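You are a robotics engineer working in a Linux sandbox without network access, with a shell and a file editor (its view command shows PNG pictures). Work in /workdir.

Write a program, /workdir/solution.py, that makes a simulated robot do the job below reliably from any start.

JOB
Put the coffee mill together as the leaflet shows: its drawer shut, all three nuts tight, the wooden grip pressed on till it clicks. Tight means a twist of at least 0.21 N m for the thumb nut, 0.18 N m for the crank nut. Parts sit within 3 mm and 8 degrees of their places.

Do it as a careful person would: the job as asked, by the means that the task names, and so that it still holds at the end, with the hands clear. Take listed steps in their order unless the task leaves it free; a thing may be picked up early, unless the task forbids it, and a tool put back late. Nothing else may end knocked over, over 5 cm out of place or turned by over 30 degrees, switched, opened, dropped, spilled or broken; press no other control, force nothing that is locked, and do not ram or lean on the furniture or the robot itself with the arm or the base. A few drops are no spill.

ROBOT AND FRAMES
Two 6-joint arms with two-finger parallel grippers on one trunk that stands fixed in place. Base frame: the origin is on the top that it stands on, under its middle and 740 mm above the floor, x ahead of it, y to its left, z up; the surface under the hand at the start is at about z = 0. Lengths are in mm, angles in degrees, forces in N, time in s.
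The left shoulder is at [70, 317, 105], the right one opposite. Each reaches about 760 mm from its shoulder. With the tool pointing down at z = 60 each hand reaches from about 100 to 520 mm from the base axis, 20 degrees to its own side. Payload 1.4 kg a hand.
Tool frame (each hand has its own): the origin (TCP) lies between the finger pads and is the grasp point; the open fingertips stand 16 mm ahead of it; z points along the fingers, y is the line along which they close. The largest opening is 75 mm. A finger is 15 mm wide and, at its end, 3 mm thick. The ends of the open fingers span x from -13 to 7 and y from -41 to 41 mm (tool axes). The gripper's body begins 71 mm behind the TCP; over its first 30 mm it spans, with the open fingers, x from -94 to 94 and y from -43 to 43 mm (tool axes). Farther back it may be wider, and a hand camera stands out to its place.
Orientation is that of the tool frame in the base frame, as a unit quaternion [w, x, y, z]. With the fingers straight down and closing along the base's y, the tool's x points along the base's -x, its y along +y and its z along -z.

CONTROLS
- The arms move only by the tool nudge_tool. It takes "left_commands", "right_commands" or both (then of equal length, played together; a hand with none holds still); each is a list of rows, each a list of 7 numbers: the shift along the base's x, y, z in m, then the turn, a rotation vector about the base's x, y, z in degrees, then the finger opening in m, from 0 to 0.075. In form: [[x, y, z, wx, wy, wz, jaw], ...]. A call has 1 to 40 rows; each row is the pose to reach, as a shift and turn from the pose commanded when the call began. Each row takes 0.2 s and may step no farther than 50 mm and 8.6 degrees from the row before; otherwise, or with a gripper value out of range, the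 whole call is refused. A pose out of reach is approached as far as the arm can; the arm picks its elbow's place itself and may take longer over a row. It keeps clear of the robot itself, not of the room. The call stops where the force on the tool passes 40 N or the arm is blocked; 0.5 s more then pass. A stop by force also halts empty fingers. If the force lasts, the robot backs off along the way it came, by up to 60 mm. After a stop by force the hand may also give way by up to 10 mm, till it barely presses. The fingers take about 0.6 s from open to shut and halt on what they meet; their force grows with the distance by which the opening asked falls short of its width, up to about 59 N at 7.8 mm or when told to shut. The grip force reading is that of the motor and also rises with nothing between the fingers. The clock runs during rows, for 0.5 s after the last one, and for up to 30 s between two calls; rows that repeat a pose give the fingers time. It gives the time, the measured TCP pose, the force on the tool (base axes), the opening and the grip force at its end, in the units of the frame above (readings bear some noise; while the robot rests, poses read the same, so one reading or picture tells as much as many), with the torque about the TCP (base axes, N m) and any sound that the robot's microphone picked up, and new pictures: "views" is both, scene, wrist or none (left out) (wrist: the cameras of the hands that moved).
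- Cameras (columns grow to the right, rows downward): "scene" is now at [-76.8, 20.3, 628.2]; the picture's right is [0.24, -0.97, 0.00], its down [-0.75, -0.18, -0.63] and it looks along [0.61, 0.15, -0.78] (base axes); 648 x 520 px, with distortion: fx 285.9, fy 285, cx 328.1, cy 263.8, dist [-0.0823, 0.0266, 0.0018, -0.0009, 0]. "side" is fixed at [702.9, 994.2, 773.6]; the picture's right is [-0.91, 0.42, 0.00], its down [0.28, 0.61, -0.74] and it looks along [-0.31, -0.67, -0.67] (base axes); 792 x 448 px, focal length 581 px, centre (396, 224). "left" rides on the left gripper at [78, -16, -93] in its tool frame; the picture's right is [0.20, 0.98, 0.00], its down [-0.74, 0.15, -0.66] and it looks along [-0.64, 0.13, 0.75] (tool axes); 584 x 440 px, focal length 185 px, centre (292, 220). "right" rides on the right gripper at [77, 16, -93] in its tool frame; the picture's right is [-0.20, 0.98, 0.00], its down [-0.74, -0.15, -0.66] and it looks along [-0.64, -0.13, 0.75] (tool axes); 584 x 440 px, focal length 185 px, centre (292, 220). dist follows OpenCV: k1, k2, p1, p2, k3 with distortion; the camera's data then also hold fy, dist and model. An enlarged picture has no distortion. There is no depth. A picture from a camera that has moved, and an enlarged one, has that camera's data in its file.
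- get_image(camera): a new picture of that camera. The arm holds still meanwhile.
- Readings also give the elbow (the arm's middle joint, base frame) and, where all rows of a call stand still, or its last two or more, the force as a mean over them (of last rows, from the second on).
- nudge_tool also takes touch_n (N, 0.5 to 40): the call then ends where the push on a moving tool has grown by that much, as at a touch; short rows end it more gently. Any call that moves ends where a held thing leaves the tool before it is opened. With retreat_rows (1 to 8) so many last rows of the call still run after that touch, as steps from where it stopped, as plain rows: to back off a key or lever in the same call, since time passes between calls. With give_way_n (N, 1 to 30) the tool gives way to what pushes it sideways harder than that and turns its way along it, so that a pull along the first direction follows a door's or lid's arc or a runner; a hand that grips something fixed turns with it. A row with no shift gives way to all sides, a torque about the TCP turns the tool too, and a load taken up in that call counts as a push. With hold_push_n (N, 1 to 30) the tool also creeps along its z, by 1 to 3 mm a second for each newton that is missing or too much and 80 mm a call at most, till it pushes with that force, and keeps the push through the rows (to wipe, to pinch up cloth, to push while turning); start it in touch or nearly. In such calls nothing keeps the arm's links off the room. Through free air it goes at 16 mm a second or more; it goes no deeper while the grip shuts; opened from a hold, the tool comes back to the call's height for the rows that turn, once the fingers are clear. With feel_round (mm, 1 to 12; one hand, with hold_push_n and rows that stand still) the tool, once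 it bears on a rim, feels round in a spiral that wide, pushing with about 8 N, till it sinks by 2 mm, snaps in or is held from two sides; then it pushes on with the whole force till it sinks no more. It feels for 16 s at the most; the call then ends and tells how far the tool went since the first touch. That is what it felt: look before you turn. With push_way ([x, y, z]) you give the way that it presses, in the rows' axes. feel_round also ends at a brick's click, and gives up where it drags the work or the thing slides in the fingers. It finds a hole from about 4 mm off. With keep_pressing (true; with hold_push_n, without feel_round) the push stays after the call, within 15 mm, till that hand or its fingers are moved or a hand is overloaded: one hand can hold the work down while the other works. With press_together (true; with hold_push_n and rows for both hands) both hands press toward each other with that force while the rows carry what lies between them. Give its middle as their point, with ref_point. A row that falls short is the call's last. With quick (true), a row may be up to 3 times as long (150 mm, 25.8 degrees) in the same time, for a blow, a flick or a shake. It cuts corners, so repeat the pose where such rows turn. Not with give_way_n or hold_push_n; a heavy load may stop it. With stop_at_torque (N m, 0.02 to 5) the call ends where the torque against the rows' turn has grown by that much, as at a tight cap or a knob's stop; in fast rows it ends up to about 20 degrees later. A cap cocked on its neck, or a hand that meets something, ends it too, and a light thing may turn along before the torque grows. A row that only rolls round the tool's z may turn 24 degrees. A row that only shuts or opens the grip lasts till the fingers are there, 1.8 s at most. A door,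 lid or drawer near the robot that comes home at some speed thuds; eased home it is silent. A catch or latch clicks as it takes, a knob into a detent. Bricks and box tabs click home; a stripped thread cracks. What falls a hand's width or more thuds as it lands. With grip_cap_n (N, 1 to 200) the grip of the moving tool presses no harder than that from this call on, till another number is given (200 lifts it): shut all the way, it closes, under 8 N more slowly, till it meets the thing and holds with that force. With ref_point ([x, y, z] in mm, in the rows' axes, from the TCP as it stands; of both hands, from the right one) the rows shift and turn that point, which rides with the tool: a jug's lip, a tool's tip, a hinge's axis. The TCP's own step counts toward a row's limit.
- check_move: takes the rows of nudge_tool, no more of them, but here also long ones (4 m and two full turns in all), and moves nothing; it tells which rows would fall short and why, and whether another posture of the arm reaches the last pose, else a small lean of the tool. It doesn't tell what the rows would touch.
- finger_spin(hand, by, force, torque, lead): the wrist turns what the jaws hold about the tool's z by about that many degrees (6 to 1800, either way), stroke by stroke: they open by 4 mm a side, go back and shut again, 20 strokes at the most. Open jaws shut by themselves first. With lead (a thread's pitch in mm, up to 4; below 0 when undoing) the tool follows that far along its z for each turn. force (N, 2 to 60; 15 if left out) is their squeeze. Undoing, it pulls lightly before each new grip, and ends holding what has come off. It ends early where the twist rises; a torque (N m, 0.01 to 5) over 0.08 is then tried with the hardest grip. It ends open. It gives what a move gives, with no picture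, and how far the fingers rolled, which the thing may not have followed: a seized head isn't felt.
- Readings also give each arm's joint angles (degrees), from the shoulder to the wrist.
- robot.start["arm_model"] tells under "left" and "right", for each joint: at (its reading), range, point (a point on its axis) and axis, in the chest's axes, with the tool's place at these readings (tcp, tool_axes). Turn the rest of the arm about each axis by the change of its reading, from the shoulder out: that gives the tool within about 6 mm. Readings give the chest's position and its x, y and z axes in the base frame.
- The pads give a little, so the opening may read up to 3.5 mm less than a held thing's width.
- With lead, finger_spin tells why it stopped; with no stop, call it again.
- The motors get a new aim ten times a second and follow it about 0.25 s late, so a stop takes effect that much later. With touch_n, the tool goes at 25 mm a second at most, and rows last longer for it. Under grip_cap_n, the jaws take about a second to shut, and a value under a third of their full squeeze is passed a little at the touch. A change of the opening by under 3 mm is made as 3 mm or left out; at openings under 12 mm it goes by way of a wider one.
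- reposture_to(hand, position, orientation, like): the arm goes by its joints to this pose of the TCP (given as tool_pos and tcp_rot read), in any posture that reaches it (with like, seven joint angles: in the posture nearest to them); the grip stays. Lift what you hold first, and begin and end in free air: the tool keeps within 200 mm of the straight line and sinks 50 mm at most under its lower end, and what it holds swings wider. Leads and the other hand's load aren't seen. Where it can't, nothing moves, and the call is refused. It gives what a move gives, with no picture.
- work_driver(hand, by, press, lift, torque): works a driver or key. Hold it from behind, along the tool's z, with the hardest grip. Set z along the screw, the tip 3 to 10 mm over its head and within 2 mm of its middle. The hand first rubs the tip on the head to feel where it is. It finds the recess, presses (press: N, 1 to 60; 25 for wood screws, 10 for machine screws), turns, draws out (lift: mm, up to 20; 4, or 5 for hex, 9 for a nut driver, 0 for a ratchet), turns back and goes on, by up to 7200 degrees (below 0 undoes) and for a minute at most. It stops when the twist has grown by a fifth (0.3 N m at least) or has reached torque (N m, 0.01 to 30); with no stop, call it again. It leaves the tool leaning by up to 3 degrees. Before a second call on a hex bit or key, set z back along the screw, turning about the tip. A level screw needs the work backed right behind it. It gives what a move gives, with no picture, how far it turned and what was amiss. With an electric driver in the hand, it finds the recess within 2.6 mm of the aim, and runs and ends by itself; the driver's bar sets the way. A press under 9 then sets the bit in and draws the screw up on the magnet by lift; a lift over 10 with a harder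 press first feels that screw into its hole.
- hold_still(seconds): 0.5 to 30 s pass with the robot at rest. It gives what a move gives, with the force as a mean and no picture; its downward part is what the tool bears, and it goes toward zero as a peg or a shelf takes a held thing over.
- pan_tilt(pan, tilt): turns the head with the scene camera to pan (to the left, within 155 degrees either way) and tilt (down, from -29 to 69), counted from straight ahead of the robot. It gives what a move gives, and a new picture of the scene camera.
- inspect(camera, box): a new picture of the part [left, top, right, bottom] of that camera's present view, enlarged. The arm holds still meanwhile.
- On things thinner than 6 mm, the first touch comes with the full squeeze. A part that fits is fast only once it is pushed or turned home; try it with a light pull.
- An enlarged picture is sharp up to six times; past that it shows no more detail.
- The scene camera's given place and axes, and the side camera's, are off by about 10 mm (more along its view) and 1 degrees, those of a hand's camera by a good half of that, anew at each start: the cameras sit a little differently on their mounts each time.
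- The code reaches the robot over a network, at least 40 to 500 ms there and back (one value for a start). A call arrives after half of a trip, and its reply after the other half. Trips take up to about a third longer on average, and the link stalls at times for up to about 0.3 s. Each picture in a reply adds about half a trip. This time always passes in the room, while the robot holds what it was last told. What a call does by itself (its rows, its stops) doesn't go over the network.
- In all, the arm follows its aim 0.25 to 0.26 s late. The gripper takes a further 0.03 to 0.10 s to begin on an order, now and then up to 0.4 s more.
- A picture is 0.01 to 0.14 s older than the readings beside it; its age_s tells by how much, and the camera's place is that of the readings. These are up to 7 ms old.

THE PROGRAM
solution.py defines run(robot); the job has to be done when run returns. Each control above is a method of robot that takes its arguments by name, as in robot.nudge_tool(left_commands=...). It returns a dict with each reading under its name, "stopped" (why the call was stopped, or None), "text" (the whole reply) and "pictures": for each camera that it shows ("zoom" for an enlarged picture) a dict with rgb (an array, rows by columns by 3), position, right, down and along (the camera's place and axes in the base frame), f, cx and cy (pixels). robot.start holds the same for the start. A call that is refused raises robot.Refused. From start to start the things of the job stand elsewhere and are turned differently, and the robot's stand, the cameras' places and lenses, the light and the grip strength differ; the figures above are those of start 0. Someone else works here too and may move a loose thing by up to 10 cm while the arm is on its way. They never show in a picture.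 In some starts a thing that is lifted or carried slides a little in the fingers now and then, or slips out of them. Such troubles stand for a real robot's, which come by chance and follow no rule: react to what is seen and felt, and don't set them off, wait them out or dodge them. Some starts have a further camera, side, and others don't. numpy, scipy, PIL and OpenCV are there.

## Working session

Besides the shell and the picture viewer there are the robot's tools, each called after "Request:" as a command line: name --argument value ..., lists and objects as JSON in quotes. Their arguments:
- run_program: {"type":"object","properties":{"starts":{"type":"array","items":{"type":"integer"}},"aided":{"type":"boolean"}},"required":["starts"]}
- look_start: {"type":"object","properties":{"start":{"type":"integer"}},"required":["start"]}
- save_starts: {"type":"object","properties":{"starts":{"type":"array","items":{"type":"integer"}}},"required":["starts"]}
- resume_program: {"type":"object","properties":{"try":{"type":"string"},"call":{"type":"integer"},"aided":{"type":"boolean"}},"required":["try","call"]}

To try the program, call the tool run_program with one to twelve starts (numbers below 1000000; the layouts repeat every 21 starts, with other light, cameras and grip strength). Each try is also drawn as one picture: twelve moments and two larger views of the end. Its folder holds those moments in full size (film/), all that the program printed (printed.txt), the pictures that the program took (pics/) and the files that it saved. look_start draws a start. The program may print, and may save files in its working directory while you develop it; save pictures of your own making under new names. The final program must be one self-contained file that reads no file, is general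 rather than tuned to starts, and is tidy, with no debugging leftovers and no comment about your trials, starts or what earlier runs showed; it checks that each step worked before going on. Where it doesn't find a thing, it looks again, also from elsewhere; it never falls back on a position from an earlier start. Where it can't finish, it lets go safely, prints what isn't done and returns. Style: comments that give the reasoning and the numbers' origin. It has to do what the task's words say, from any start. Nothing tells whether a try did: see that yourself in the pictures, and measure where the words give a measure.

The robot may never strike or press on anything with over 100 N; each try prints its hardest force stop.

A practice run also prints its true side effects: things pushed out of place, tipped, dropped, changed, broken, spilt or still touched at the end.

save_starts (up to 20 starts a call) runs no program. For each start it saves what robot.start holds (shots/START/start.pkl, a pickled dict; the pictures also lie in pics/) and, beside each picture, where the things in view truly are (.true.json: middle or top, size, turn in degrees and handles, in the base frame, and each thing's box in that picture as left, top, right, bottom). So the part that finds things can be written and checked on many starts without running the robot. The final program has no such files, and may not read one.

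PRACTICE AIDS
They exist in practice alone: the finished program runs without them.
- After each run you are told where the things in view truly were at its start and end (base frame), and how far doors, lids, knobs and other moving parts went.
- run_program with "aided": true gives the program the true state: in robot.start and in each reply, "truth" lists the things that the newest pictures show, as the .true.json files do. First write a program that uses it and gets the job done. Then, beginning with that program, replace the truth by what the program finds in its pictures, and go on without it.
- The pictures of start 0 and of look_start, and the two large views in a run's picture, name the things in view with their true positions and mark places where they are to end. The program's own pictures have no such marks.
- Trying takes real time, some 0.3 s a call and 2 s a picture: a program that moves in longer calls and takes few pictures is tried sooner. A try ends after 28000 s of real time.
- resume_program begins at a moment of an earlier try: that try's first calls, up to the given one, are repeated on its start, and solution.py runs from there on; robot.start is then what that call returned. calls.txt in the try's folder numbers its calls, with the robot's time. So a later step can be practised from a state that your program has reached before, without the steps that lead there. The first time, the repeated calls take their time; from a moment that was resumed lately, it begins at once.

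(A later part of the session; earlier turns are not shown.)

```bash
cd /workdir && for s in 180 181 182 183 184 185 186 187 190 199 191 195; do echo "$s $(grep -h 'ALL DONE\|FAILED\|CRASH' runs/055_start$s/log.txt | cut -c1-60) | $(grep -h FINISHED runs/055_start$s/log.txt) | troubles $(grep -c TROUBLE runs/055_start$s/log.txt)"; done; awk '/STEP 11/,0' runs/055_start183/log.txt | grep -v "stroke\|sight_loose.*scene" | cut -c1-200 | head -90
```

```text
180 ALL DONE #815 1344s | FINISHED #820 1347s rss 192 cpu 67 real 3376 | troubles 1
181 ALL DONE #797 1235s | FINISHED #802 1238s rss 256 cpu 58 real 3379 | troubles 4
182 ALL DONE #1243 1852s | FINISHED #1248 1855s rss 194 cpu 85 real 4227 | troubles 4
183 FAILED #1039 1758s the fingers lost the thumb nut | FINISHED #1045 1765s rss 249 cpu 143 real 3025 | troubles 13
184 ALL DONE #777 1204s | FINISHED #782 1207s rss 253 cpu 59 real 3414 | troubles 3
185 ALL DONE #780 1174s | FINISHED #785 1177s rss 243 cpu 61 real 3248 | troubles 0
186 ALL DONE #839 1395s | FINISHED #844 1398s rss 189 cpu 65 real 3552 | troubles 4
187 ALL DONE #948 1394s | FINISHED #953 1397s rss 215 cpu 83 real 3622 | troubles 3
190 ALL DONE #817 1286s | FINISHED #822 1289s rss 228 cpu 56 real 3411 | troubles 0
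199 ALL DONE #845 1346s | FINISHED #850 1350s rss 191 cpu 65 real 3680 | troubles 3
191 ALL DONE #970 1427s | FINISHED #975 1430s rss 191 cpu 78 real 3718 | troubles 4
195 ALL DONE #1065 2069s | FINISHED #1070 2074s rss 190 cpu 69 real 4348 | troubles 15
STEP 11 tighten the first thumb nut #545 835s cpu 57 real 1455
  > take_thing #550 835s cpu 58 thumb nut way(right lean 41 w29 score 19 extra  blk [])
      sight_loose v271 #552 thumb nut right => fit(0.67 n299 s1.9 [-4.6  0.4  4.8  0.5 -0.   2.6]) 
      sight_held v272 #556 right => fit(0.61 n258 s1.7 [ 0.6 -0.6  0.2  0.6  1.  -0.1]) 
      sight_held v273 #558 right => fit(0.66 n256 s0.7 [ 0.  -0.1 -0.1  0.7  0.2 -0.1]) 
      sight_case v274 #559 right 0.5 => fit(0.67 n385 s1.0 [-0.4  0.  -0.  -0.1 -0.   0.1]) 
  > feel_in #559 855s cpu 59 right
        sink #564 False [-59.6   0.5 111.8] -> [-59.9  -0.1 109.2] short 3.2 F [-1.2, -1.6, 7.9]
        sink #569 False [-59.8  -1.5 111.9] -> [-59.3  -2.2 109.9] short 3.6 F [1.4, -1.5, 9.7]
        sink #572 False [-61.1   0.9 113.7] -> [-60.7   0.7 109.3] short 2.3 F [1.3, -1.7, 4.9]
        sink #575 False [-58.7  -1.4 113.8] -> [-57.7  -1.2 110.1] short 3.1 F [0.2, -1.5, 7.0]
        sink #582 False [-60.1   1.6 113.2] -> [-59.6   0.9 108.6] short 1.4 F [1.0, -2.2, 6.8]
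        sink #588 False [-61.1  -2.1 114.2] -> [-60.8  -1.9 110.3] short 3.1 F [-0.8, 0.3, 4.9]
        sink #592 True [-62.2   2.3 113.3] -> [-62.1   2.4 107.8] short 0.6 F [1.2, -0.7, 1.3]
        sink #593 True [-62.1   2.4 107.8] -> [-62.6   1.8 104.1] short 0.6 F [1.9, -0.5, 0.0]
  > screw #594 911s cpu 60 thumb nut way(right lean 41 w29 score 28 extra 70 blk []) None
   !! #668 1100s nudge_tool stopped in row 4 (right hand): the torque grew by the amount asked; the commanded pose is now the measured one ["right joints allow a turn about the tool's z of: [200.0, -4
   !! #672 1107s nudge_tool stopped in row 6 (right hand): the torque grew by the amount asked; the commanded pose is now the measured one ["right joints allow a turn about the tool's z of: [210.0, -3
      sight_seated v275 #677 thumb nut right 1.0 1.0 2.0 1.0 1.0 2.0 => fit(0.71 n290 s1.3 [ 0.5 -0.3  2.5  0.2 -0.1 -0.3]) TRUE [-60.5  -0.5  95. ] yaw 130 tilt 0
   state 12 call 678
STEP 12 tighten the second thumb nut #678 1115s cpu 60 real 1987
  > forget #683 1115s cpu 61 grind ring
  > find_all #685 1122s cpu 61 
      FOUND grind ring [ 435.9 -137.3    6. ] 0 v295
  > confirm #704 1147s cpu 64 grind ring
      sight_loose v296 #706 grind ring right => fit(0.66 n430 s1.0 [-3.9  4.  -0.8 -0.   0.   2.8]) 
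  > rake #706 1152s cpu 77 thumb nut way(left lean 48 w0 score 14 extra  blk [])
  TROUBLE #708 1169s the arm would meet the robot ['fasten_thumb_nut', 'fasten', 'put_on', 'fetch', 'shift', 'w', 'rake', 'begin']
  > rake #708 1169s cpu 88 thumb nut way(left lean 35 w0 score 13 extra  blk [])
  TROUBLE #710 1183s the arm would meet the robot ['fasten_thumb_nut', 'fasten', 'put_on', 'fetch', 'shift', 'w', 'rake', 'begin']
  > rake #710 1183s cpu 99 thumb nut way(left lean 48 w0 score 13 extra  blk [])
  TROUBLE #712 1197s the arm would meet the robot ['fasten_thumb_nut', 'fasten', 'put_on', 'fetch', 'shift', 'w', 'rake', 'begin']
  > rake #712 1197s cpu 109 thumb nut way(left lean 35 w0 score 11 extra  blk [])
      sight_loose v297 #718 thumb nut left => fit(0.68 n209 s2.9 [-3.8 -2.6  3.5 -0.3 -0.1 -2.8]) 
   !! #723 1224s nudge_tool None ['left hand out of reach, approached as far as the arm can: row 4 (row 4: the arm would meet the other arm; short by 3.0 mm and 0.0 degrees)', "left joints allow a tur
      sight_loose v298 #724 thumb nut left => fit(0.64 n182 s3.3 [  8.8 -15.    4.5  -0.3  -0.1  13.3]) 
  > rake #724 1224s cpu 112 thumb nut way(right lean 35 w0 score 22 extra  blk [])
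      sight_loose v299 #729 thumb nut right => fit(0.63 n310 s1.8 [-2.   4.1  1.1 -0.1 -0.  -5.5]) 
   !! #733 1247s nudge_tool stopped in row 10 (right hand): the arm was blocked (forearm on something outside); the commanded pose is now the measured one ["right joints allow a turn about the tool's 
  TROUBLE #733 1247s stopped in row 10 (right hand): the arm was blocked (forearm on something outside); the commanded pose is now the measured one ['fasten_thumb_nut', 'fasten', 'put_on', 'fetch', 's
  > rake #739 1249s cpu 116 thumb nut way(right lean 35 w0 score 17 extra  blk [])
      sight_loose v304 #744 thumb nut right => fit(0.72 n268 s2.3 [ 2.3  5.2  1.2 -0.1  0.  -1.1]) 
      sight_loose v305 #749 thumb nut right => fit(0.72 n290 s2.0 [ 7.7  9.8  1.4 -0.1 -0.   7.3]) 
  > take_thing #749 1269s cpu 116 thumb nut way(right lean 0 w29 score 16 extra  blk [])
      sight_loose v306 #753 thumb nut right => fit(0.60 n339 s1.0 [ 1.3  0.5  0.6 -0.  -0.1 -4. ]) 
      sight_held v307 #758 right => fit(0.65 n260 s1.2 [-0.3 -0.6 -0.6 -0.4 -0.1 -0.2]) 
      sight_held v308 #760 right => fit(0.63 n261 s0.4 [ 0.  -0.  -0.  -0.2 -0.3  0.1]) 
      sight_case v309 #761 right 0.5 => None 
      sight_case v310 #762 right 0.5 => fit(0.76 n169 s1.2 [-0.2  0.1 -0.3  0.   0.1  0. ]) 
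  > feel_in #762 1288s cpu 118 right
        sink #766 False [ 60.1   0.4 111.5] -> [ 60.3   0.8 108.2] short 2.2 F [4.9, 1.8, 8.6]
        sink #772 False [ 61.   -0.8 111.2] -> [ 60.7  -0.4 108.1] short 2.1 F [-0.8, 0.1, 4.3]
        sink #775 False [ 58.4   0.6 112.2] -> [ 58.1   0.7 108.2] short 2.2 F [-1.9, -0.5, 2.0]
        sink #778 False [ 58.7  -0.4 112.1] -> [ 58.7  -0.6 108.3] short 2.3 F [-0.1, 1.0, 4.9]
        sink #784 False [ 62.8  -1.1 112. ] -> [ 62.   -0.2 108.2] short 2.2 F [4.8, 1.9, 6.1]
        sink #787 False [ 61.5   1.  112.3] -> [ 61.8   0.6 108.1] short 2.1 F [7.0, 2.2, 8.9]
        sink #794 True [ 59.3   1.5 112.9] -> [ 58.    3.4 104.7] short -1.3 F [3.3, 0.9, 1.4]
        sink #796 False [ 58.    3.4 104.7] -> [ 57.9   3.3 103.4] short 1.1 F [6.3, 2.4, 7.3]
  > screw #797 1344s cpu 118 thumb nut way(right lean 0 w29 score 22 extra 60 blk []) None
  TROUBLE #804 1359s the fingers lost the thumb nut ['fasten_thumb_nut', 'fasten', 'w', 'screw']
  > screw #811 1372s cpu 119 thumb nut way(right lean 41 w29 score 28 extra 70 blk []) None
  TROUBLE #816 1382s the fingers lost the thumb nut ['fasten_thumb_nut', 'fasten', 'w', 'screw']
  > forget #822 1384s cpu 119 grind ring
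  > find_all #824 1391s cpu 119 
      FOUND grind ring [ 435.6 -137.5    6. ] 0 v343
  > confirm #858 1437s cpu 124 grind ring
      sight_loose v344 #860 grind ring right => fit(0.69 n471 s1.2 [-4.1  3.8  0.9 -0.  -0.1  1.9]) 
  > screw #863 1453s cpu 125 thumb nut way(right lean 47 w29 score 27 extra 70 blk []) None
  TROUBLE #868 1463s the fingers lost the thumb nut ['fasten_thumb_nut', 'fasten', 'w', 'screw']
  > forget #873 1466s cpu 126 grind ring
  > find_all #875 1471s cpu 126 
      FOUND grind ring [ 435.9 -137.4    6. ] 0 v367
  > confirm #901 1508s cpu 130 grind ring
      sight_loose v368 #903 grind ring right => fit(0.67 n438 s0.7 [ 0.8 -0.1  0.8  0.  -0.  -0.8]) 
  > screw #907 1527s cpu 131 thumb nut way(right lean 35 w29 score 27 extra 70 blk []) None
  TROUBLE #912 1538s the fingers lost the thumb nut ['fasten_thumb_nut', 'fasten', 'w', 'screw']
  > screw #920 1548s cpu 132 thumb nut way(right lean 47 w29 score 25 extra 70 blk []) None
  TROUBLE #925 1559s the fingers lost the thumb nut ['fasten_thumb_nut', 'fasten', 'w', 'screw']
  > forget #930 1561s cpu 132 grind ring
  > find_all #932 1567s cpu 132 
      FOUND grind ring [ 436.1 -137.3    6. ] 0 v393
  > confirm #957 1605s cpu 135 grind ring
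      sight_loose v394 #959 grind ring right => fit(0.66 n429 s1.0 [-4.   4.6 -0.6 -0.   0.   8.3]) 
  > screw #963 1623s cpu 137 thumb nut way(right lean 35 w29 score 25 extra 70 blk []) None
  TROUBLE #968 1634s the fingers lost the thumb nut ['fasten_thumb_nut', 'fasten', 'w', 'screw']
  > screw #977 1649s cpu 137 thumb nut way(left lean 47 w29 score 25 extra 40 blk []) None
  TROUBLE #982 1659s the fingers lost the thumb nut ['fasten_thumb_nut', 'fasten', 'w', 'screw']
  > screw #989 1672s cpu 138 thumb nut way(right lean 47 w29 score 24 extra 70 blk []) None
  TROUBLE #994 1683s the fingers lost the thumb nut ['fasten_thumb_nut', 'fasten', 'w', 'screw']
  > forget #999 1685s cpu 138 grind ring
```

```bash
cd /workdir && sed -n 212,436p src/m_mill.py
```

```text
    def screw(self, nut, way, helper=None):
        """Turn a nut clockwise, stroke by stroke, till it is tight. The open fingers are around it."""
        arm, thread, fitting = self.arms[way.side], THREADS[nut.kind], FITTINGS[nut.kind]
        width, end = way.grasp.width, way.extra / 2
        P, angle, stalled = pose(nut.T[:3, 3], (self.bearings.case() @ way.goal)[:3, :3]), 0.0, False

        def arc(first, last, step):
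            # The hand sinks with the thread, and bears down by up to 0.7 mm more so that the thread takes.
            turns = np.linspace(first, last, math.ceil(abs(last - first) / step) + 1)
            return [arm.command_for(P @ flat(0, 0, turn, (turn - end) / way.extra * (sinking + 0.7)) @ way.grasp.tool) for turn in turns]

        limit = nut.turned + 360 * (thread.turns + 3)
        while nut.turned < limit:
            sinking = min(thread.pitch * way.extra / 360, P[2, 3] - fitting.seat)
            arm.play([arm.aim] * 2 + arc(angle, end, 17)[1:] + arc(end, end, 1), width + 9, quick=True)
            arm.trim(0.7)
            back, jaws = arc(end, end, 1) * 3, [width + 9, width - 9, width - 9]
            if nut.turned + way.extra < 360 * (thread.turns - 0.8):
                forth, tight = arc(end, -end, 15)[1:], False
                arm.play(back + forth, jaws + [width - 9] * len(forth), quick=True)
            else:
                # A stop comes 0.25 s late, in which the torque grows by 0.016 N m a degree; so these strokes are slow.
                arm.play(back, jaws, quick=True)
                tight = bool(arm.play(arc(end, end - 36, 3)[1:] if stalled else arc(end, -end, 7)[1:], stop_at_torque=thread.torque)["stopped"])
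            if abs(arm.gap - width + 1) > 3.5:
                raise Trouble(f"the fingers lost the {nut.kind.name}")
            angle = yaw_of(inv(P) @ arm.T @ inv(way.grasp.tool))
            nut.turned += end - angle
            self.stroked(nut, arm, helper, tight, angle)
            # It is tight when a fresh grip can't take it any farther either.
            if tight and stalled:
                return
            stalled = tight
            # Where the nut has drawn the hand, there its axis lies.
            P = shifted(P, 0.4 * (arm.T - arm.aimed)[:3, 3] * (1, 1, 0) - sinking * (end - angle) / way.extra * Z)
            nut.seat[2, 3] = P[2, 3]
            # The nut levels the crank, which lifts its pin; the other hand goes along.
            if helper and abs((helper.T - helper.aimed)[2, 3]) > 1.2:
                helper.play([shifted(helper.aim, (helper.T - helper.aimed)[2, 3] * Z)])
        raise Trouble(f"the {nut.kind.name} doesn't get tight")

    def stroked(self, *a):
        pass

    def fasten(self, kind, find_ways, stud=None):
        """Put a nut on and tighten it."""
        def middle():
            return pose(self.seated(kind, stud).T[:3, 3], (self.bearings.case() @ way.goal)[:3, :3]) @ way.grasp.tool

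        if self.seated(kind, stud):
            way = best(find_ways())
            if way is None or way.blockers:
                raise Trouble(f"no hand can turn the {kind.name}")
            arm, T = self.begin(way), middle()
            self.travel(arm, shifted(T, 22 * Z), way.grasp.opening)
            self.come_in(arm, T, shifted(T, 12 * Z))
        else:
            way = self.put_on(kind, find_ways)
        arm, nut, helper = self.arms[way.side], self.seated(kind, stud), None
        try:
            if way.helper:
                helper = self.reach_crank(way.helper)
                self.close_on(helper, way.helper.grasp, CRANK.name, helper.aimed @ pose((0, 0, -35)))
                self.square_up(helper, way.helper)
                nut.seat[:2, 3] = 0
            self.under_way = way
            self.screw(nut, way, helper)
        finally:
            arm.trim()
            arm.grip(way.grasp.width + 10)
            arm.line(middle(), speed=200)
            self.rise(arm, 24)
            if helper and helper.jaw == 0:
                self.leave_crank(helper, 34)
        nut.seat[2, 3] = FITTINGS[kind].seat
        self.check_seat(nut, arm)

    def fasten_thumb_nut(self, stud):
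        self.fasten(THUMB_NUT, lambda: self.thumb_nut_ways(self.bearings.case(), stud), stud)

    def turn_crank_till(self, suits, before):
        """Swing the crank, unless it points a way that suits already."""
        if not suits(self.crank):
            nearest = sorted(self.crank + np.arange(-165, 181, 15), key=lambda crank: abs(crank - self.crank))
            # A way suits only with 15 degrees to spare, since the swing isn't exact.
            goals = list(itertools.islice((crank for crank in nearest if suits(crank) and suits(crank + 15 * np.sign(crank - self.crank))), 1))
            if goals:
                self.swing_crank([goals[0] + 7 * np.sign(goals[0] - self.crank)], before)

    def fasten_crank_nut(self):
        def find_ways(crank=None):
            # The nut's twist takes the crank some 2 degrees along, in spite of the hand that holds it.
            square = self.crank - wrap(self.crank - 2, 90)
            cranks = [crank] if crank is not None else [square] * (abs(square - self.crank) < 10) + [self.crank]
            return next(filter(None, (self.crank_nut_ways(self.bearings.case(), crank) for crank in cranks)), [])

        self.sight_crank("scene")
        if not any(arm.held for arm in self.arms.values()):
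            self.turn_crank_till(find_ways, CRANK_NUT)
        self.fasten(CRANK_NUT, find_ways)

    def fit_grip(self):
        """The soft wrist can't press it on, so the jaws squeeze it down against the crank's underside."""
        self.sight_crank("scene")
        if not self.seated(GRIP):
            if not any(arm.held for arm in self.arms.values()):
                self.turn_crank_till(lambda crank: self.grip_ways(self.bearings.case(), crank), GRIP)
            arm = self.arms[self.put_on(GRIP, lambda: self.grip_ways(self.bearings.case(), self.crank)).side]
            self.rise(arm, 30)
        way = best(self.crank_grasp_ways(self.bearings.case(), self.crank, SQUEEZES, None))
        if way is None:
            raise Trouble("no hand can press the grip on")
        self.begin(way)
        arm = self.reach_crank(way)
        try:
            clicked = re.search("click|snap", arm.play([arm.aim] * 5, 0)["text"])
            height = arm.gap
        finally:
            self.leave_crank(arm, 75)
        if not clicked and abs(height - way.grasp.width + 1) > 1.5:
            raise Trouble("the grip doesn't click home")
        self.the(GRIP).seat = seat_of(GRIP, self.crank)

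    def insert_drawer(self):
        """Its back end is set on the plinth's ledge, which is level with the opening's floor, and pushed in."""
        if self.seated(DRAWER):
            return
        way = self.fetch(DRAWER, lambda: self.drawer_ways(self.bearings.case()))
        arm = self.arms[way.side]

        def tool(aside, out, up):
            return self.bearings.case() @ DRAWER_SEAT @ pose((aside, -out, up)) @ inv(arm.hold)

        self.travel(arm, tool(0, 104, 30))
        arm.trim()
        self.check_hold(arm)
        if not self.find_case(arm.side):
            self.find_case("scene")
        # It may hang a little askew in the fingers, so the ledge is felt for.
        arm.line(tool(0, 104, 6), speed=40)
        self.sink(arm, tool(0, 104, -2))
        ledge = arm.held.T[2, 3] - DRAWER_SEAT[2, 3]
        # The opening leaves 2.8 mm on either side, and 4.6 above.
        for aside, up in ((0, 2), (2.5, 2), (-2.5, 2), (0, 4.5), (0, -0.5), (5, 2), (-5, 2)):
            up += ledge
            arm.line(tool(aside, 104, up + 2), tool(aside, 104, up), speed=40, rest=1)
            self.settle(arm, tool(aside, 104, up), 0.9, 2)
            for out in (90, 82, way.extra):
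                T = tool(aside, out, up if out > 80 else max(up / 2, 0))
                arm.line(T, speed=35, rest=1)
                if abs((T - arm.T)[:3, 3] @ self.bearings.case()[:3, 1]) > 4.5:
                    break
            else:
                self.check_grip(arm)
                # More than half out, it tips over the plinth's edge till its back end meets the opening's top.
                self.let_go(arm, turned(DRAWER_SEAT @ pose((0, -way.extra, 0)), 4.5 * (way.extra > 50) * X, vec(0, -79.7, 14)))
                arm.line(backed_off(arm.aimed, 35), speed=70, rest=1)
                arm.trim()
                return
            arm.line(tool(aside, 104, up + 1), speed=40)
        self.rise(arm, 30)
        raise Trouble("the drawer doesn't go in")

    def sight_drawer(self, *names):
        """Measure how far it stands out, with the first of these cameras that sees both it and the case."""
        drawer = self.the(DRAWER)
        for name in filter(self.find_case, names):
            for out in (4, 18):
                fit = self.sight_seated(drawer, name, (2, out, 1.2), (2, 0.3, 1.5))
                if fit:
                    drawer.seat = inv(self.bearings.case()) @ fit.T
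                    return True
        return False

    @property
    def drawer_out(self):
        return (DRAWER_SEAT - self.the(DRAWER).seat)[1, 3]

    def shut_drawer(self):
        drawer = self.the(DRAWER)
        way = best(self.shutting_ways(self.bearings.case(), self.drawer_out))
        if way is None:
            raise Trouble("no hand can shut the drawer")
        for _ in range(4):
            if way.blockers:
                self.clear(way)
                way.blockers = Judge(self).in_the_way(way.balls)[0]
        arm, grasp = self.begin(way), way.grasp
        # Shut fingers come down 5 mm before the knob.
        at_knob = pose((0, 0 if grasp.width else -5, 0)) @ grasp.tool
        self.travel(arm, backed_off(drawer.T @ at_knob, 35), grasp.opening)
        self.sight_drawer(arm.side, "scene")
        T, out = pose(apply(drawer.T, at_knob[:3, 3]), (self.bearings.case() @ at_knob)[:3, :3]), self.drawer_out
        self.come_in(arm, T, backed_off(T, 18))
        # It is lifted level first. 3 mm past its place takes up the joints' friction and doesn't yet move the case.
        level, near, home = (self.bearings.case() @ DRAWER_SEAT @ pose((0, -left, 1)) @ grasp.tool for left in (out, min(out, 6), -3))
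        try:
            # A hard grip would wedge it in its opening, and push the case away.
            if grasp.width:
                self.close_on(arm, grasp, "drawer's knob", grip_cap_n=14)
            arm.line(level, near, speed=40)
            arm.line(home, speed=15, rest=2)
            drawer.seat = DRAWER_SEAT
        finally:
            arm.grip(grasp.opening, grip_cap_n=200)
            arm.line(backed_off(shifted(arm.T, -3 * self.bearings.case()[:3, 1]), 35), speed=60, rest=1)
        # Unseen, it counts as shut only if it was nearly so before this push.
        if self.drawer_out > 1.8 if self.sight_drawer(arm.side, "scene") else out > 5:
            raise Trouble("the drawer isn't home")

    def check_drawer(self):
        self.park()
        if self.sight_drawer("scene") and self.drawer_out > 2.2:
            self.shut_drawer()

    def recover(self):
        """After a trouble: take fresh readings, and give up for lost what has left the fingers."""
        for arm in self.arms.values():
            arm.trim()
            arm.play([arm.aim])
            if arm.held and arm.gap < arm.grasp.width - 4.5:
                self.things.remove(arm.held)
                arm.held = None
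                self.robot.hold_still(seconds=5)        # round parts roll on for some seconds
```

```bash
cd /workdir; wc -l src/*.py; cat src/m_mill.py
```

```text
   189 src/a_geom.py
    98 src/b_mesh.py
   160 src/c_parts.py
   299 src/d_vision.py
   175 src/d_wcolour.py
   133 src/e_bearings.py
   247 src/f_room.py
   200 src/g_rig.py
   278 src/h_bench.py
   377 src/i_survey.py
   217 src/j_grasps.py
   386 src/k_plan.py
   292 src/l_hands.py
   515 src/m_mill.py
    59 src/x_basic.py
   130 src/x_dev.py
  3755 total


# --------------------------------------------------------------------------------------
# Putting the mill together. Each step may be begun again after any trouble.
# --------------------------------------------------------------------------------------

class Thread:
    """A nut runs down freely for about `turns` turns. It is then tightened to `torque` N m."""

    def __init__(self, pitch, turns, torque):
        self.pitch, self.turns, self.torque = pitch, turns, torque


# Over 0.55 N m a thumb nut would turn the case. The crank nut takes up to 0.25 just to level the crank.
THREADS = {THUMB_NUT: Thread(1.25, 6.1, 0.30), CRANK_NUT: Thread(1.0, 6.4, 0.33)}


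class Mill(Hands):
    def seated(self, kind, stud=None):
        """The part of this kind that is on the mill, or on that stud; else None."""
        return next((thing for thing in self.things if thing.kind is kind and thing.seat is not None
                     and (stud is None or thing.seat[0, 3] * stud > 0)), None)

    @property
    def crank(self):
        """The way that the crank points, in the case's frame."""
        return yaw_of(self.the(CRANK).seat)

    def feel_in(self, arm, P):
        """Lower the held part to where it is let go; P is its pose when seated. The wrist is too soft
        to slide a part about, so it is dabbed down where the hole most likely is, and each miss rules
        out what lies around. Gives P as it was felt."""
        kind, fitting = arm.held.kind, FITTINGS[arm.held.kind]
        ticks = np.arange(-20, 21) * 0.35
        grid = np.stack(np.meshgrid(ticks, ticks, 0, indexing="ij"), -1)[:, :, 0]
        offsets, higher = grid @ rz(heading(arm.T[:3, 1]) - 90).T, 0.0

        def tool(P, height):
            return shifted(P, (height + higher - fitting.seat) * Z) @ inv(arm.hold)

        def height():
            return arm.held.T[2, 3] - P[2, 3] + fitting.seat - higher

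        for gate in fitting.gates:
            # The pads leave less doubt across the fingers than along them.
            belief = (1 + ((grid / (4.5 if kind is SPINDLE else 3, 1.8, 1)) ** 2).sum(2)) ** -3
            floor = max(gate - 7, fitting.release)
            for dab, twist in enumerate(itertools.cycle(fitting.twists if gate == fitting.gates[-1] else (0,))):
                landed = offsets.reshape(-1, 3)[ndimage.gaussian_filter(belief, fitting.capture / 0.7).argmax()]
                aim = shifted(P, landed) @ flat(0, 0, twist)
                if dab or gate == fitting.gates[0]:
                    # Coming from above, the joints have taken up their play before the last step.
                    arm.line(tool(aim, gate + 8), tool(aim, gate + 3), speed=40, rest=1)
                    self.settle(arm, tool(aim, gate + 3), max(0.5, fitting.capture / 2.5), 3)
                    landed = (arm.held.T - P)[:3, 3] * (1, 1, 0)
                if self.sink(arm, tool(aim, gate - 3)):
                    self.sink(arm, tool(aim, floor))
                self.check_grip(arm)
                if height() < floor + 2.2:
                    break
                if dab == 17:
                    raise Trouble(f"the {kind.name} doesn't go on")
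                belief *= 1 - 0.85 * np.exp(-(((offsets - landed) ** 2).sum(2) / fitting.capture ** 2) ** 2)
                higher = min(higher + max(height() - gate, 0), 4)
                arm.line(tool(aim, gate + 5), speed=40)
            P = aim
        if floor > fitting.release:
            self.sink(arm, tool(P, fitting.release), 40)
        # A ring that binds in the fingers' hold runs down once it is let go; lifting it would pull the spindle out.
        if height() > fitting.release + 3 and kind not in (WASHER, CONE, SLEEVE, GRIND_RING, LOCK_RING):
            raise Trouble(f"the {kind.name} sticks on its way")
        return P

    def rise(self, arm, by):
        arm.trim()
        while by > 5 and slack(arm.side, shifted(arm.aimed, by * Z)) < -3:
            by -= 3
        arm.line(shifted(arm.aimed, max(by, 1) * Z), speed=70, rest=1)

    def put_on(self, kind, find_ways):
        """Fetch a part, put it on and open the fingers. Gives the way in which that was done."""
        way, fitting = self.fetch(kind, find_ways), FITTINGS[kind]
        arm = self.arms[way.side]
        self.travel(arm, shifted(self.bearings.case() @ way.goal, (fitting.hover - fitting.seat) * Z) @ inv(arm.hold))
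        arm.trim()
        self.check_hold(arm)
        if not self.find_case(arm.side):
            self.find_case("scene")
        P = self.bearings.case() @ way.goal
        if kind is SPINDLE:
            self.sight_tilt(arm)
        top = self.sight_spindle(arm.side) if kind in (CRANK, CRANK_NUT) else None
        if top is not None:
            P = pose(top + (fitting.seat - SPINDLE_TOP) * Z, P[:3, :3])
        if kind is GRIP:
            self.sight_crank(arm.side)
            P = pose(apply(self.the(CRANK).T, (CRANK_THROW, 0, 10)), P[:3, :3])
        try:
            P = inv(self.bearings.case()) @ self.feel_in(arm, P)
        except Trouble:
            # It may sit otherwise in the fingers than it seems to. As no way has this grasp, it is put down and taken anew.
            arm.grasp, arm.held.tumbled = Grasp(arm.grasp.width, inv(arm.hold)), True
            self.rise(arm, fitting.hover - arm.held.T[2, 3])
            raise
        # A nut rests where its thread begins, and the grip where it begins to bind.
        self.let_go(arm, shifted(P, (fitting.release - fitting.seat) * Z) if kind in (*THREADS, GRIP) else pose(way.goal[:3, 3], P[:3, :3]))
        return way

    def fit(self, kind, find_ways=None):
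        """Put on a part that needs no fastening, and see that it has got to its seat."""
        fitting = FITTINGS[kind]
        if not self.seated(kind):
            arm = self.arms[self.put_on(kind, find_ways or (lambda: self.fitting_ways(kind, self.bearings.case()))).side]
            self.rise(arm, fitting.hover - fitting.release)
            self.check_seat(self.seated(kind), arm)

    def check_seat(self, thing, arm):
        """See a part on its seat. Unseen it may just be hidden, unless it turns up on the table."""
        if self.sight_seated(thing, arm.side, (1, 1, 2), (1, 1, 2)):
            return
        self.park(arm)
        if self.sight_seated(thing, "scene", (1, 1, 2), (1, 1, 2)):
            return
        thing.unsure = True
        self.search("scene", (thing.kind,), toppled=True)
        for other in [other for other in self.things if other.faint and other.loose]:
            self.confirm(other)
        thing.unsure = thing.kind not in self.missing()
        if thing.unsure:
            self.things.remove(thing)
            raise Trouble(f"the {thing.kind.name} has fallen off")

    def fit_crank(self):
        """Of the four ways in which it fits the spindle's square, the leaflet's is liked best,
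        provided that the nut and the grip can then be put on."""
        C, first = self.bearings.case(), yaw_of(self.the(SPINDLE).seat)
        spans = {crank: self.crank_span(C, crank) for crank in wrap(first + np.arange(0, 360, 90))}
        worth = {crank: span / 4 + (span >= 50) * (100 + 100 * (abs(crank) < 45)) for crank, span in spans.items()}

        def find_ways():
            ways = []
            for crank, bonus in worth.items():
                for way in self.fitting_ways(CRANK, self.bearings.case(), [seat_of(CRANK, crank)]):
                    way.score += bonus
                    ways.append(way)
            return ranked(ways)

        self.fit(CRANK, find_ways)

    def set_crank(self, seat):
        grip = self.seated(GRIP)
        if grip:
            grip.seat = seat @ inv(self.the(CRANK).seat) @ grip.seat
        self.the(CRANK).seat = seat

    def sight_crank(self, name):
        """It turns freely, and droops by some 4 degrees until its nut is tight."""
        for turn in (5, 20):
            fit = self.sight_seated(self.the(CRANK), name, 1.0, (2, 2, turn))
            if fit:
                self.set_crank(inv(self.bearings.case()) @ fit.T)
                return True
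        return False

    def reach_crank(self, way):
        """Bring the open fingers around the crank's pin or grip. Gives the arm."""
        arm, point, self.under_way = self.arms[way.side], way.grasp.tool[:3, 3], way
        T = way.goal @ way.grasp.tool
        self.travel(arm, T @ pose((0, 0, -40)), max(way.grasp.opening, 34))
        self.sight_crank(arm.side)
        moved = apply(self.the(CRANK).T, point) - T[:3, 3]
        if norm(moved) > 18:
            raise Trouble("the crank has turned")
        self.come_in(arm, shifted(T, moved), shifted(T, moved) @ pose((0, 0, -25)))
        return arm

    def leave_crank(self, arm, opening):
        arm.grip(max(opening, 34))
        arm.line(arm.aimed @ pose((0, 0, -35)), speed=70, rest=1)
        arm.trim()

    def swing_crank(self, goals, before):
        """Turn the crank till it points the nearest of these ways."""
        for _ in range(8):
            turns = sorted((wrap(goal - self.crank) for goal in goals), key=abs)
            if abs(turns[0]) < 4:
                return
            grasps = KNOB_GRASPS if self.seated(GRIP) else PIN_GRASPS
            way = next(filter(None, (self.swing_way(self.crank, turn, grasps, before) for turn in turns)), None)
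            if way is None:
                break
            self.begin(way)
            arm = self.reach_crank(way)
            self.close_on(arm, way.grasp, CRANK.name, arm.aimed @ pose((0, 0, -35)))
            droop = (arm.aimed - way.goal @ way.grasp.tool)[2, 3] * Z
            try:
                arm.line(*(shifted(T, droop) for T in way.extra), speed=70, rest=1)
                self.set_crank(flat(0, 0, way.turn) @ self.the(CRANK).seat)
            finally:
                self.leave_crank(arm, way.grasp.opening)
            self.sight_crank(arm.side)
        raise Trouble("the crank can't be turned to where it is wanted")

    def square_up(self, arm, way):
        """Bring the held pin to where it should be, which also stands the spindle upright."""
        C = self.bearings.case()
        seat = seat_of(CRANK, yaw_of(inv(C) @ way.goal))
        T = shifted(arm.aimed, (C @ seat @ way.grasp.tool - arm.aimed)[:3, 3] * (1, 1, 0))
        arm.line(T, speed=20, rest=1)
        self.set_crank(seat)

    def screw(self, nut, way, helper=None):
        """Turn a nut clockwise, stroke by stroke, till it is tight. The open fingers are around it."""
        arm, thread, fitting = self.arms[way.side], THREADS[nut.kind], FITTINGS[nut.kind]
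        width, end = way.grasp.width, way.extra / 2
        P, angle, stalled = pose(nut.T[:3, 3], (self.bearings.case() @ way.goal)[:3, :3]), 0.0, False

        def arc(first, last, step):
            # The hand sinks with the thread, and bears down by up to 0.7 mm more so that the thread takes.
            turns = np.linspace(first, last, math.ceil(abs(last - first) / step) + 1)
            return [arm.command_for(P @ flat(0, 0, turn, (turn - end) / way.extra * (sinking + 0.7)) @ way.grasp.tool) for turn in turns]

        limit = nut.turned + 360 * (thread.turns + 3)
        while nut.turned < limit:
            sinking = min(thread.pitch * way.extra / 360, P[2, 3] - fitting.seat)
            arm.play([arm.aim] * 2 + arc(angle, end, 17)[1:] + arc(end, end, 1), width + 9, quick=True)
            arm.trim(0.7)
            back, jaws = arc(end, end, 1) * 3, [width + 9, width - 9, width - 9]
            if nut.turned + way.extra < 360 * (thread.turns - 0.8):
                forth, tight = arc(end, -end, 15)[1:], False
                arm.play(back + forth, jaws + [width - 9] * len(forth), quick=True)
            else:
                # A stop comes 0.25 s late, in which the torque grows by 0.016 N m a degree; so these strokes are slow.
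                arm.play(back, jaws, quick=True)
                tight = bool(arm.play(arc(end, end - 36, 3)[1:] if stalled else arc(end, -end, 7)[1:], stop_at_torque=thread.torque)["stopped"])
            if abs(arm.gap - width + 1) > 3.5:
                raise Trouble(f"the fingers lost the {nut.kind.name}")
            angle = yaw_of(inv(P) @ arm.T @ inv(way.grasp.tool))
            nut.turned += end - angle
            self.stroked(nut, arm, helper, tight, angle)
            # It is tight when a fresh grip can't take it any farther either.
            if tight and stalled:
                return
            stalled = tight
            # Where the nut has drawn the hand, there its axis lies.
            P = shifted(P, 0.4 * (arm.T - arm.aimed)[:3, 3] * (1, 1, 0) - sinking * (end - angle) / way.extra * Z)
            nut.seat[2, 3] = P[2, 3]
            # The nut levels the crank, which lifts its pin; the other hand goes along.
            if helper and abs((helper.T - helper.aimed)[2, 3]) > 1.2:
                helper.play([shifted(helper.aim, (helper.T - helper.aimed)[2, 3] * Z)])
        raise Trouble(f"the {nut.kind.name} doesn't get tight")

    def stroked(self, *a):
        pass

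    def fasten(self, kind, find_ways, stud=None):
        """Put a nut on and tighten it."""
        def middle():
            return pose(self.seated(kind, stud).T[:3, 3], (self.bearings.case() @ way.goal)[:3, :3]) @ way.grasp.tool

        if self.seated(kind, stud):
            way = best(find_ways())
            if way is None or way.blockers:
                raise Trouble(f"no hand can turn the {kind.name}")
            arm, T = self.begin(way), middle()
            self.travel(arm, shifted(T, 22 * Z), way.grasp.opening)
            self.come_in(arm, T, shifted(T, 12 * Z))
        else:
            way = self.put_on(kind, find_ways)
        arm, nut, helper = self.arms[way.side], self.seated(kind, stud), None
        try:
            if way.helper:
                helper = self.reach_crank(way.helper)
                self.close_on(helper, way.helper.grasp, CRANK.name, helper.aimed @ pose((0, 0, -35)))
                self.square_up(helper, way.helper)
                nut.seat[:2, 3] = 0
            self.under_way = way
            self.screw(nut, way, helper)
        finally:
            arm.trim()
            arm.grip(way.grasp.width + 10)
            arm.line(middle(), speed=200)
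            self.rise(arm, 24)
            if helper and helper.jaw == 0:
                self.leave_crank(helper, 34)
        nut.seat[2, 3] = FITTINGS[kind].seat
        self.check_seat(nut, arm)

    def fasten_thumb_nut(self, stud):
        self.fasten(THUMB_NUT, lambda: self.thumb_nut_ways(self.bearings.case(), stud), stud)

    def turn_crank_till(self, suits, before):
        """Swing the crank, unless it points a way that suits already."""
        if not suits(self.crank):
            nearest = sorted(self.crank + np.arange(-165, 181, 15), key=lambda crank: abs(crank - self.crank))
            # A way suits only with 15 degrees to spare, since the swing isn't exact.
            goals = list(itertools.islice((crank for crank in nearest if suits(crank) and suits(crank + 15 * np.sign(crank - self.crank))), 1))
            if goals:
                self.swing_crank([goals[0] + 7 * np.sign(goals[0] - self.crank)], before)

    def fasten_crank_nut(self):
        def find_ways(crank=None):
            # The nut's twist takes the crank some 2 degrees along, in spite of the hand that holds it.
            square = self.crank - wrap(self.crank - 2, 90)
            cranks = [crank] if crank is not None else [square] * (abs(square - self.crank) < 10) + [self.crank]
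            return next(filter(None, (self.crank_nut_ways(self.bearings.case(), crank) for crank in cranks)), [])

        self.sight_crank("scene")
        if not any(arm.held for arm in self.arms.values()):
            self.turn_crank_till(find_ways, CRANK_NUT)
        self.fasten(CRANK_NUT, find_ways)

    def fit_grip(self):
        """The soft wrist can't press it on, so the jaws squeeze it down against the crank's underside."""
        self.sight_crank("scene")
        if not self.seated(GRIP):
            if not any(arm.held for arm in self.arms.values()):
                self.turn_crank_till(lambda crank: self.grip_ways(self.bearings.case(), crank), GRIP)
            arm = self.arms[self.put_on(GRIP, lambda: self.grip_ways(self.bearings.case(), self.crank)).side]
            self.rise(arm, 30)
        way = best(self.crank_grasp_ways(self.bearings.case(), self.crank, SQUEEZES, None))
        if way is None:
            raise Trouble("no hand can press the grip on")
        self.begin(way)
        arm = self.reach_crank(way)
        try:
            clicked = re.search("click|snap", arm.play([arm.aim] * 5, 0)["text"])
            height = arm.gap
        finally:
            self.leave_crank(arm, 75)
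        if not clicked and abs(height - way.grasp.width + 1) > 1.5:
            raise Trouble("the grip doesn't click home")
        self.the(GRIP).seat = seat_of(GRIP, self.crank)

    def insert_drawer(self):
        """Its back end is set on the plinth's ledge, which is level with the opening's floor, and pushed in."""
        if self.seated(DRAWER):
            return
        way = self.fetch(DRAWER, lambda: self.drawer_ways(self.bearings.case()))
        arm = self.arms[way.side]

        def tool(aside, out, up):
            return self.bearings.case() @ DRAWER_SEAT @ pose((aside, -out, up)) @ inv(arm.hold)

        self.travel(arm, tool(0, 104, 30))
        arm.trim()
        self.check_hold(arm)
        if not self.find_case(arm.side):
            self.find_case("scene")
        # It may hang a little askew in the fingers, so the ledge is felt for.
        arm.line(tool(0, 104, 6), speed=40)
        self.sink(arm, tool(0, 104, -2))
        ledge = arm.held.T[2, 3] - DRAWER_SEAT[2, 3]
        # The opening leaves 2.8 mm on either side, and 4.6 above.
        for aside, up in ((0, 2), (2.5, 2), (-2.5, 2), (0, 4.5), (0, -0.5), (5, 2), (-5, 2)):
            up += ledge
            arm.line(tool(aside, 104, up + 2), tool(aside, 104, up), speed=40, rest=1)
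            self.settle(arm, tool(aside, 104, up), 0.9, 2)
            for out in (90, 82, way.extra):
                T = tool(aside, out, up if out > 80 else max(up / 2, 0))
                arm.line(T, speed=35, rest=1)
                if abs((T - arm.T)[:3, 3] @ self.bearings.case()[:3, 1]) > 4.5:
                    break
            else:
                self.check_grip(arm)
                # More than half out, it tips over the plinth's edge till its back end meets the opening's top.
                self.let_go(arm, turned(DRAWER_SEAT @ pose((0, -way.extra, 0)), 4.5 * (way.extra > 50) * X, vec(0, -79.7, 14)))
                arm.line(backed_off(arm.aimed, 35), speed=70, rest=1)
                arm.trim()
                return
            arm.line(tool(aside, 104, up + 1), speed=40)
        self.rise(arm, 30)
        raise Trouble("the drawer doesn't go in")

    def sight_drawer(self, *names):
        """Measure how far it stands out, with the first of these cameras that sees both it and the case."""
        drawer = self.the(DRAWER)
        for name in filter(self.find_case, names):
            for out in (4, 18):
                fit = self.sight_seated(drawer, name, (2, out, 1.2), (2, 0.3, 1.5))
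                if fit:
                    drawer.seat = inv(self.bearings.case()) @ fit.T
                    return True
        return False

    @property
    def drawer_out(self):
        return (DRAWER_SEAT - self.the(DRAWER).seat)[1, 3]

    def shut_drawer(self):
        drawer = self.the(DRAWER)
        way = best(self.shutting_ways(self.bearings.case(), self.drawer_out))
        if way is None:
            raise Trouble("no hand can shut the drawer")
        for _ in range(4):
            if way.blockers:
                self.clear(way)
                way.blockers = Judge(self).in_the_way(way.balls)[0]
        arm, grasp = self.begin(way), way.grasp
        # Shut fingers come down 5 mm before the knob.
        at_knob = pose((0, 0 if grasp.width else -5, 0)) @ grasp.tool
        self.travel(arm, backed_off(drawer.T @ at_knob, 35), grasp.opening)
        self.sight_drawer(arm.side, "scene")
        T, out = pose(apply(drawer.T, at_knob[:3, 3]), (self.bearings.case() @ at_knob)[:3, :3]), self.drawer_out
        self.come_in(arm, T, backed_off(T, 18))
        # It is lifted level first. 3 mm past its place takes up the joints' friction and doesn't yet move the case.
        level, near, home = (self.bearings.case() @ DRAWER_SEAT @ pose((0, -left, 1)) @ grasp.tool for left in (out, min(out, 6), -3))
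        try:
            # A hard grip would wedge it in its opening, and push the case away.
            if grasp.width:
                self.close_on(arm, grasp, "drawer's knob", grip_cap_n=14)
            arm.line(level, near, speed=40)
            arm.line(home, speed=15, rest=2)
            drawer.seat = DRAWER_SEAT
        finally:
            arm.grip(grasp.opening, grip_cap_n=200)
            arm.line(backed_off(shifted(arm.T, -3 * self.bearings.case()[:3, 1]), 35), speed=60, rest=1)
        # Unseen, it counts as shut only if it was nearly so before this push.
        if self.drawer_out > 1.8 if self.sight_drawer(arm.side, "scene") else out > 5:
            raise Trouble("the drawer isn't home")

    def check_drawer(self):
        self.park()
        if self.sight_drawer("scene") and self.drawer_out > 2.2:
            self.shut_drawer()

    def recover(self):
        """After a trouble: take fresh readings, and give up for lost what has left the fingers."""
        for arm in self.arms.values():
            arm.trim()
            arm.play([arm.aim])
            if arm.held and arm.gap < arm.grasp.width - 4.5:
                self.things.remove(arm.held)
                arm.held = None
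                self.robot.hold_still(seconds=5)        # round parts roll on for some seconds

    def insist(self, step, *arguments):
        """Try a step up to ten times; a move that the controller turned down counts a third.
        A way that went wrong is liked less after that."""
        troubles = bars = 0
        for arm in self.arms.values():
            arm.barred = []
        while True:
            self.under_way = None
            try:
                if troubles:
                    self.recover()
                if step != self.survey:
                    self.check_things()
                while True:
                    try:
                        return step(*arguments)
                    except Barred as bar:
                        self.troubled(bar)
                        bars += 1
                        if bars > 100:
                            raise
            except Exception as trouble:        # a fit or a plan may also fail numerically, and work from the next picture
                print(f"Trouble: {trouble}")
                self.troubled(trouble)
                turned_down = "meet the robot" in str(trouble) and not isinstance(trouble, Barred)
                troubles += 1 / 3 if turned_down else 1
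                if troubles >= 10:
                    raise
                if self.under_way:
                    self.shunned.append((self.under_way.side, self.under_way.tool, math.inf if self.under_way.tight and turned_down else 6))

    def troubled(self, trouble):
        pass

    def steps(self):
        def mill(span, cranks=(0,)):
            return lambda C: self.suits_mill(C, span, cranks)

        def both(C):
            return self.suits_drawer(C) and mill(70)(C)

        # A slide isn't exact, so it aims at something to spare. The leaflet has the crank over the right-hand thumb nut.
        other_cranks = (0, 90, 180, 270)
        return [("find the parts", self.survey),
                ("make way for the drawer", self.place_case, (both, self.suits_drawer)),
                ("put the drawer in", self.insert_drawer),
                ("shut the drawer", self.shut_drawer),
                ("bring the case within reach", self.place_case, (mill(70), mill(50)), (mill(70, other_cranks), mill(50, other_cranks))),
                *((f"put the {kind.name} on", self.fit, kind) for kind in (BURR, SPINDLE, WASHER, CONE, SLEEVE, HOPPER)),
                ("tighten the first thumb nut", self.fasten_thumb_nut, -STUD_OUT),
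                ("tighten the second thumb nut", self.fasten_thumb_nut, STUD_OUT),
                *((f"put the {kind.name} on", self.fit, kind) for kind in (COVER, GRIND_RING, LOCK_RING)),
                ("put the crank arm on", self.fit_crank),
                ("tighten the crank nut", self.fasten_crank_nut),
                ("press the wooden grip on", self.fit_grip),
                ("see that the drawer is still shut", self.check_drawer)]

    def stand_clear(self):
        """Put down whatever is held, and draw both hands back."""
        for arm in self.arms.values():
            try:
                self.recover()
                if arm.held:
                    self.put_away(arm)
                self.park(arm)
            except Exception as trouble:
                print(f"The {arm.side} hand couldn't be cleared: {trouble}")


def run(robot):
    mill = Mill(robot)
    steps = mill.steps()
    try:
        while steps:
            mill.insist(*steps[0][1:])
            print("Done:", steps.pop(0)[0])
    except Exception:
        print("Not done:", "; ".join(step[0] for step in steps))
    mill.stand_clear()
```

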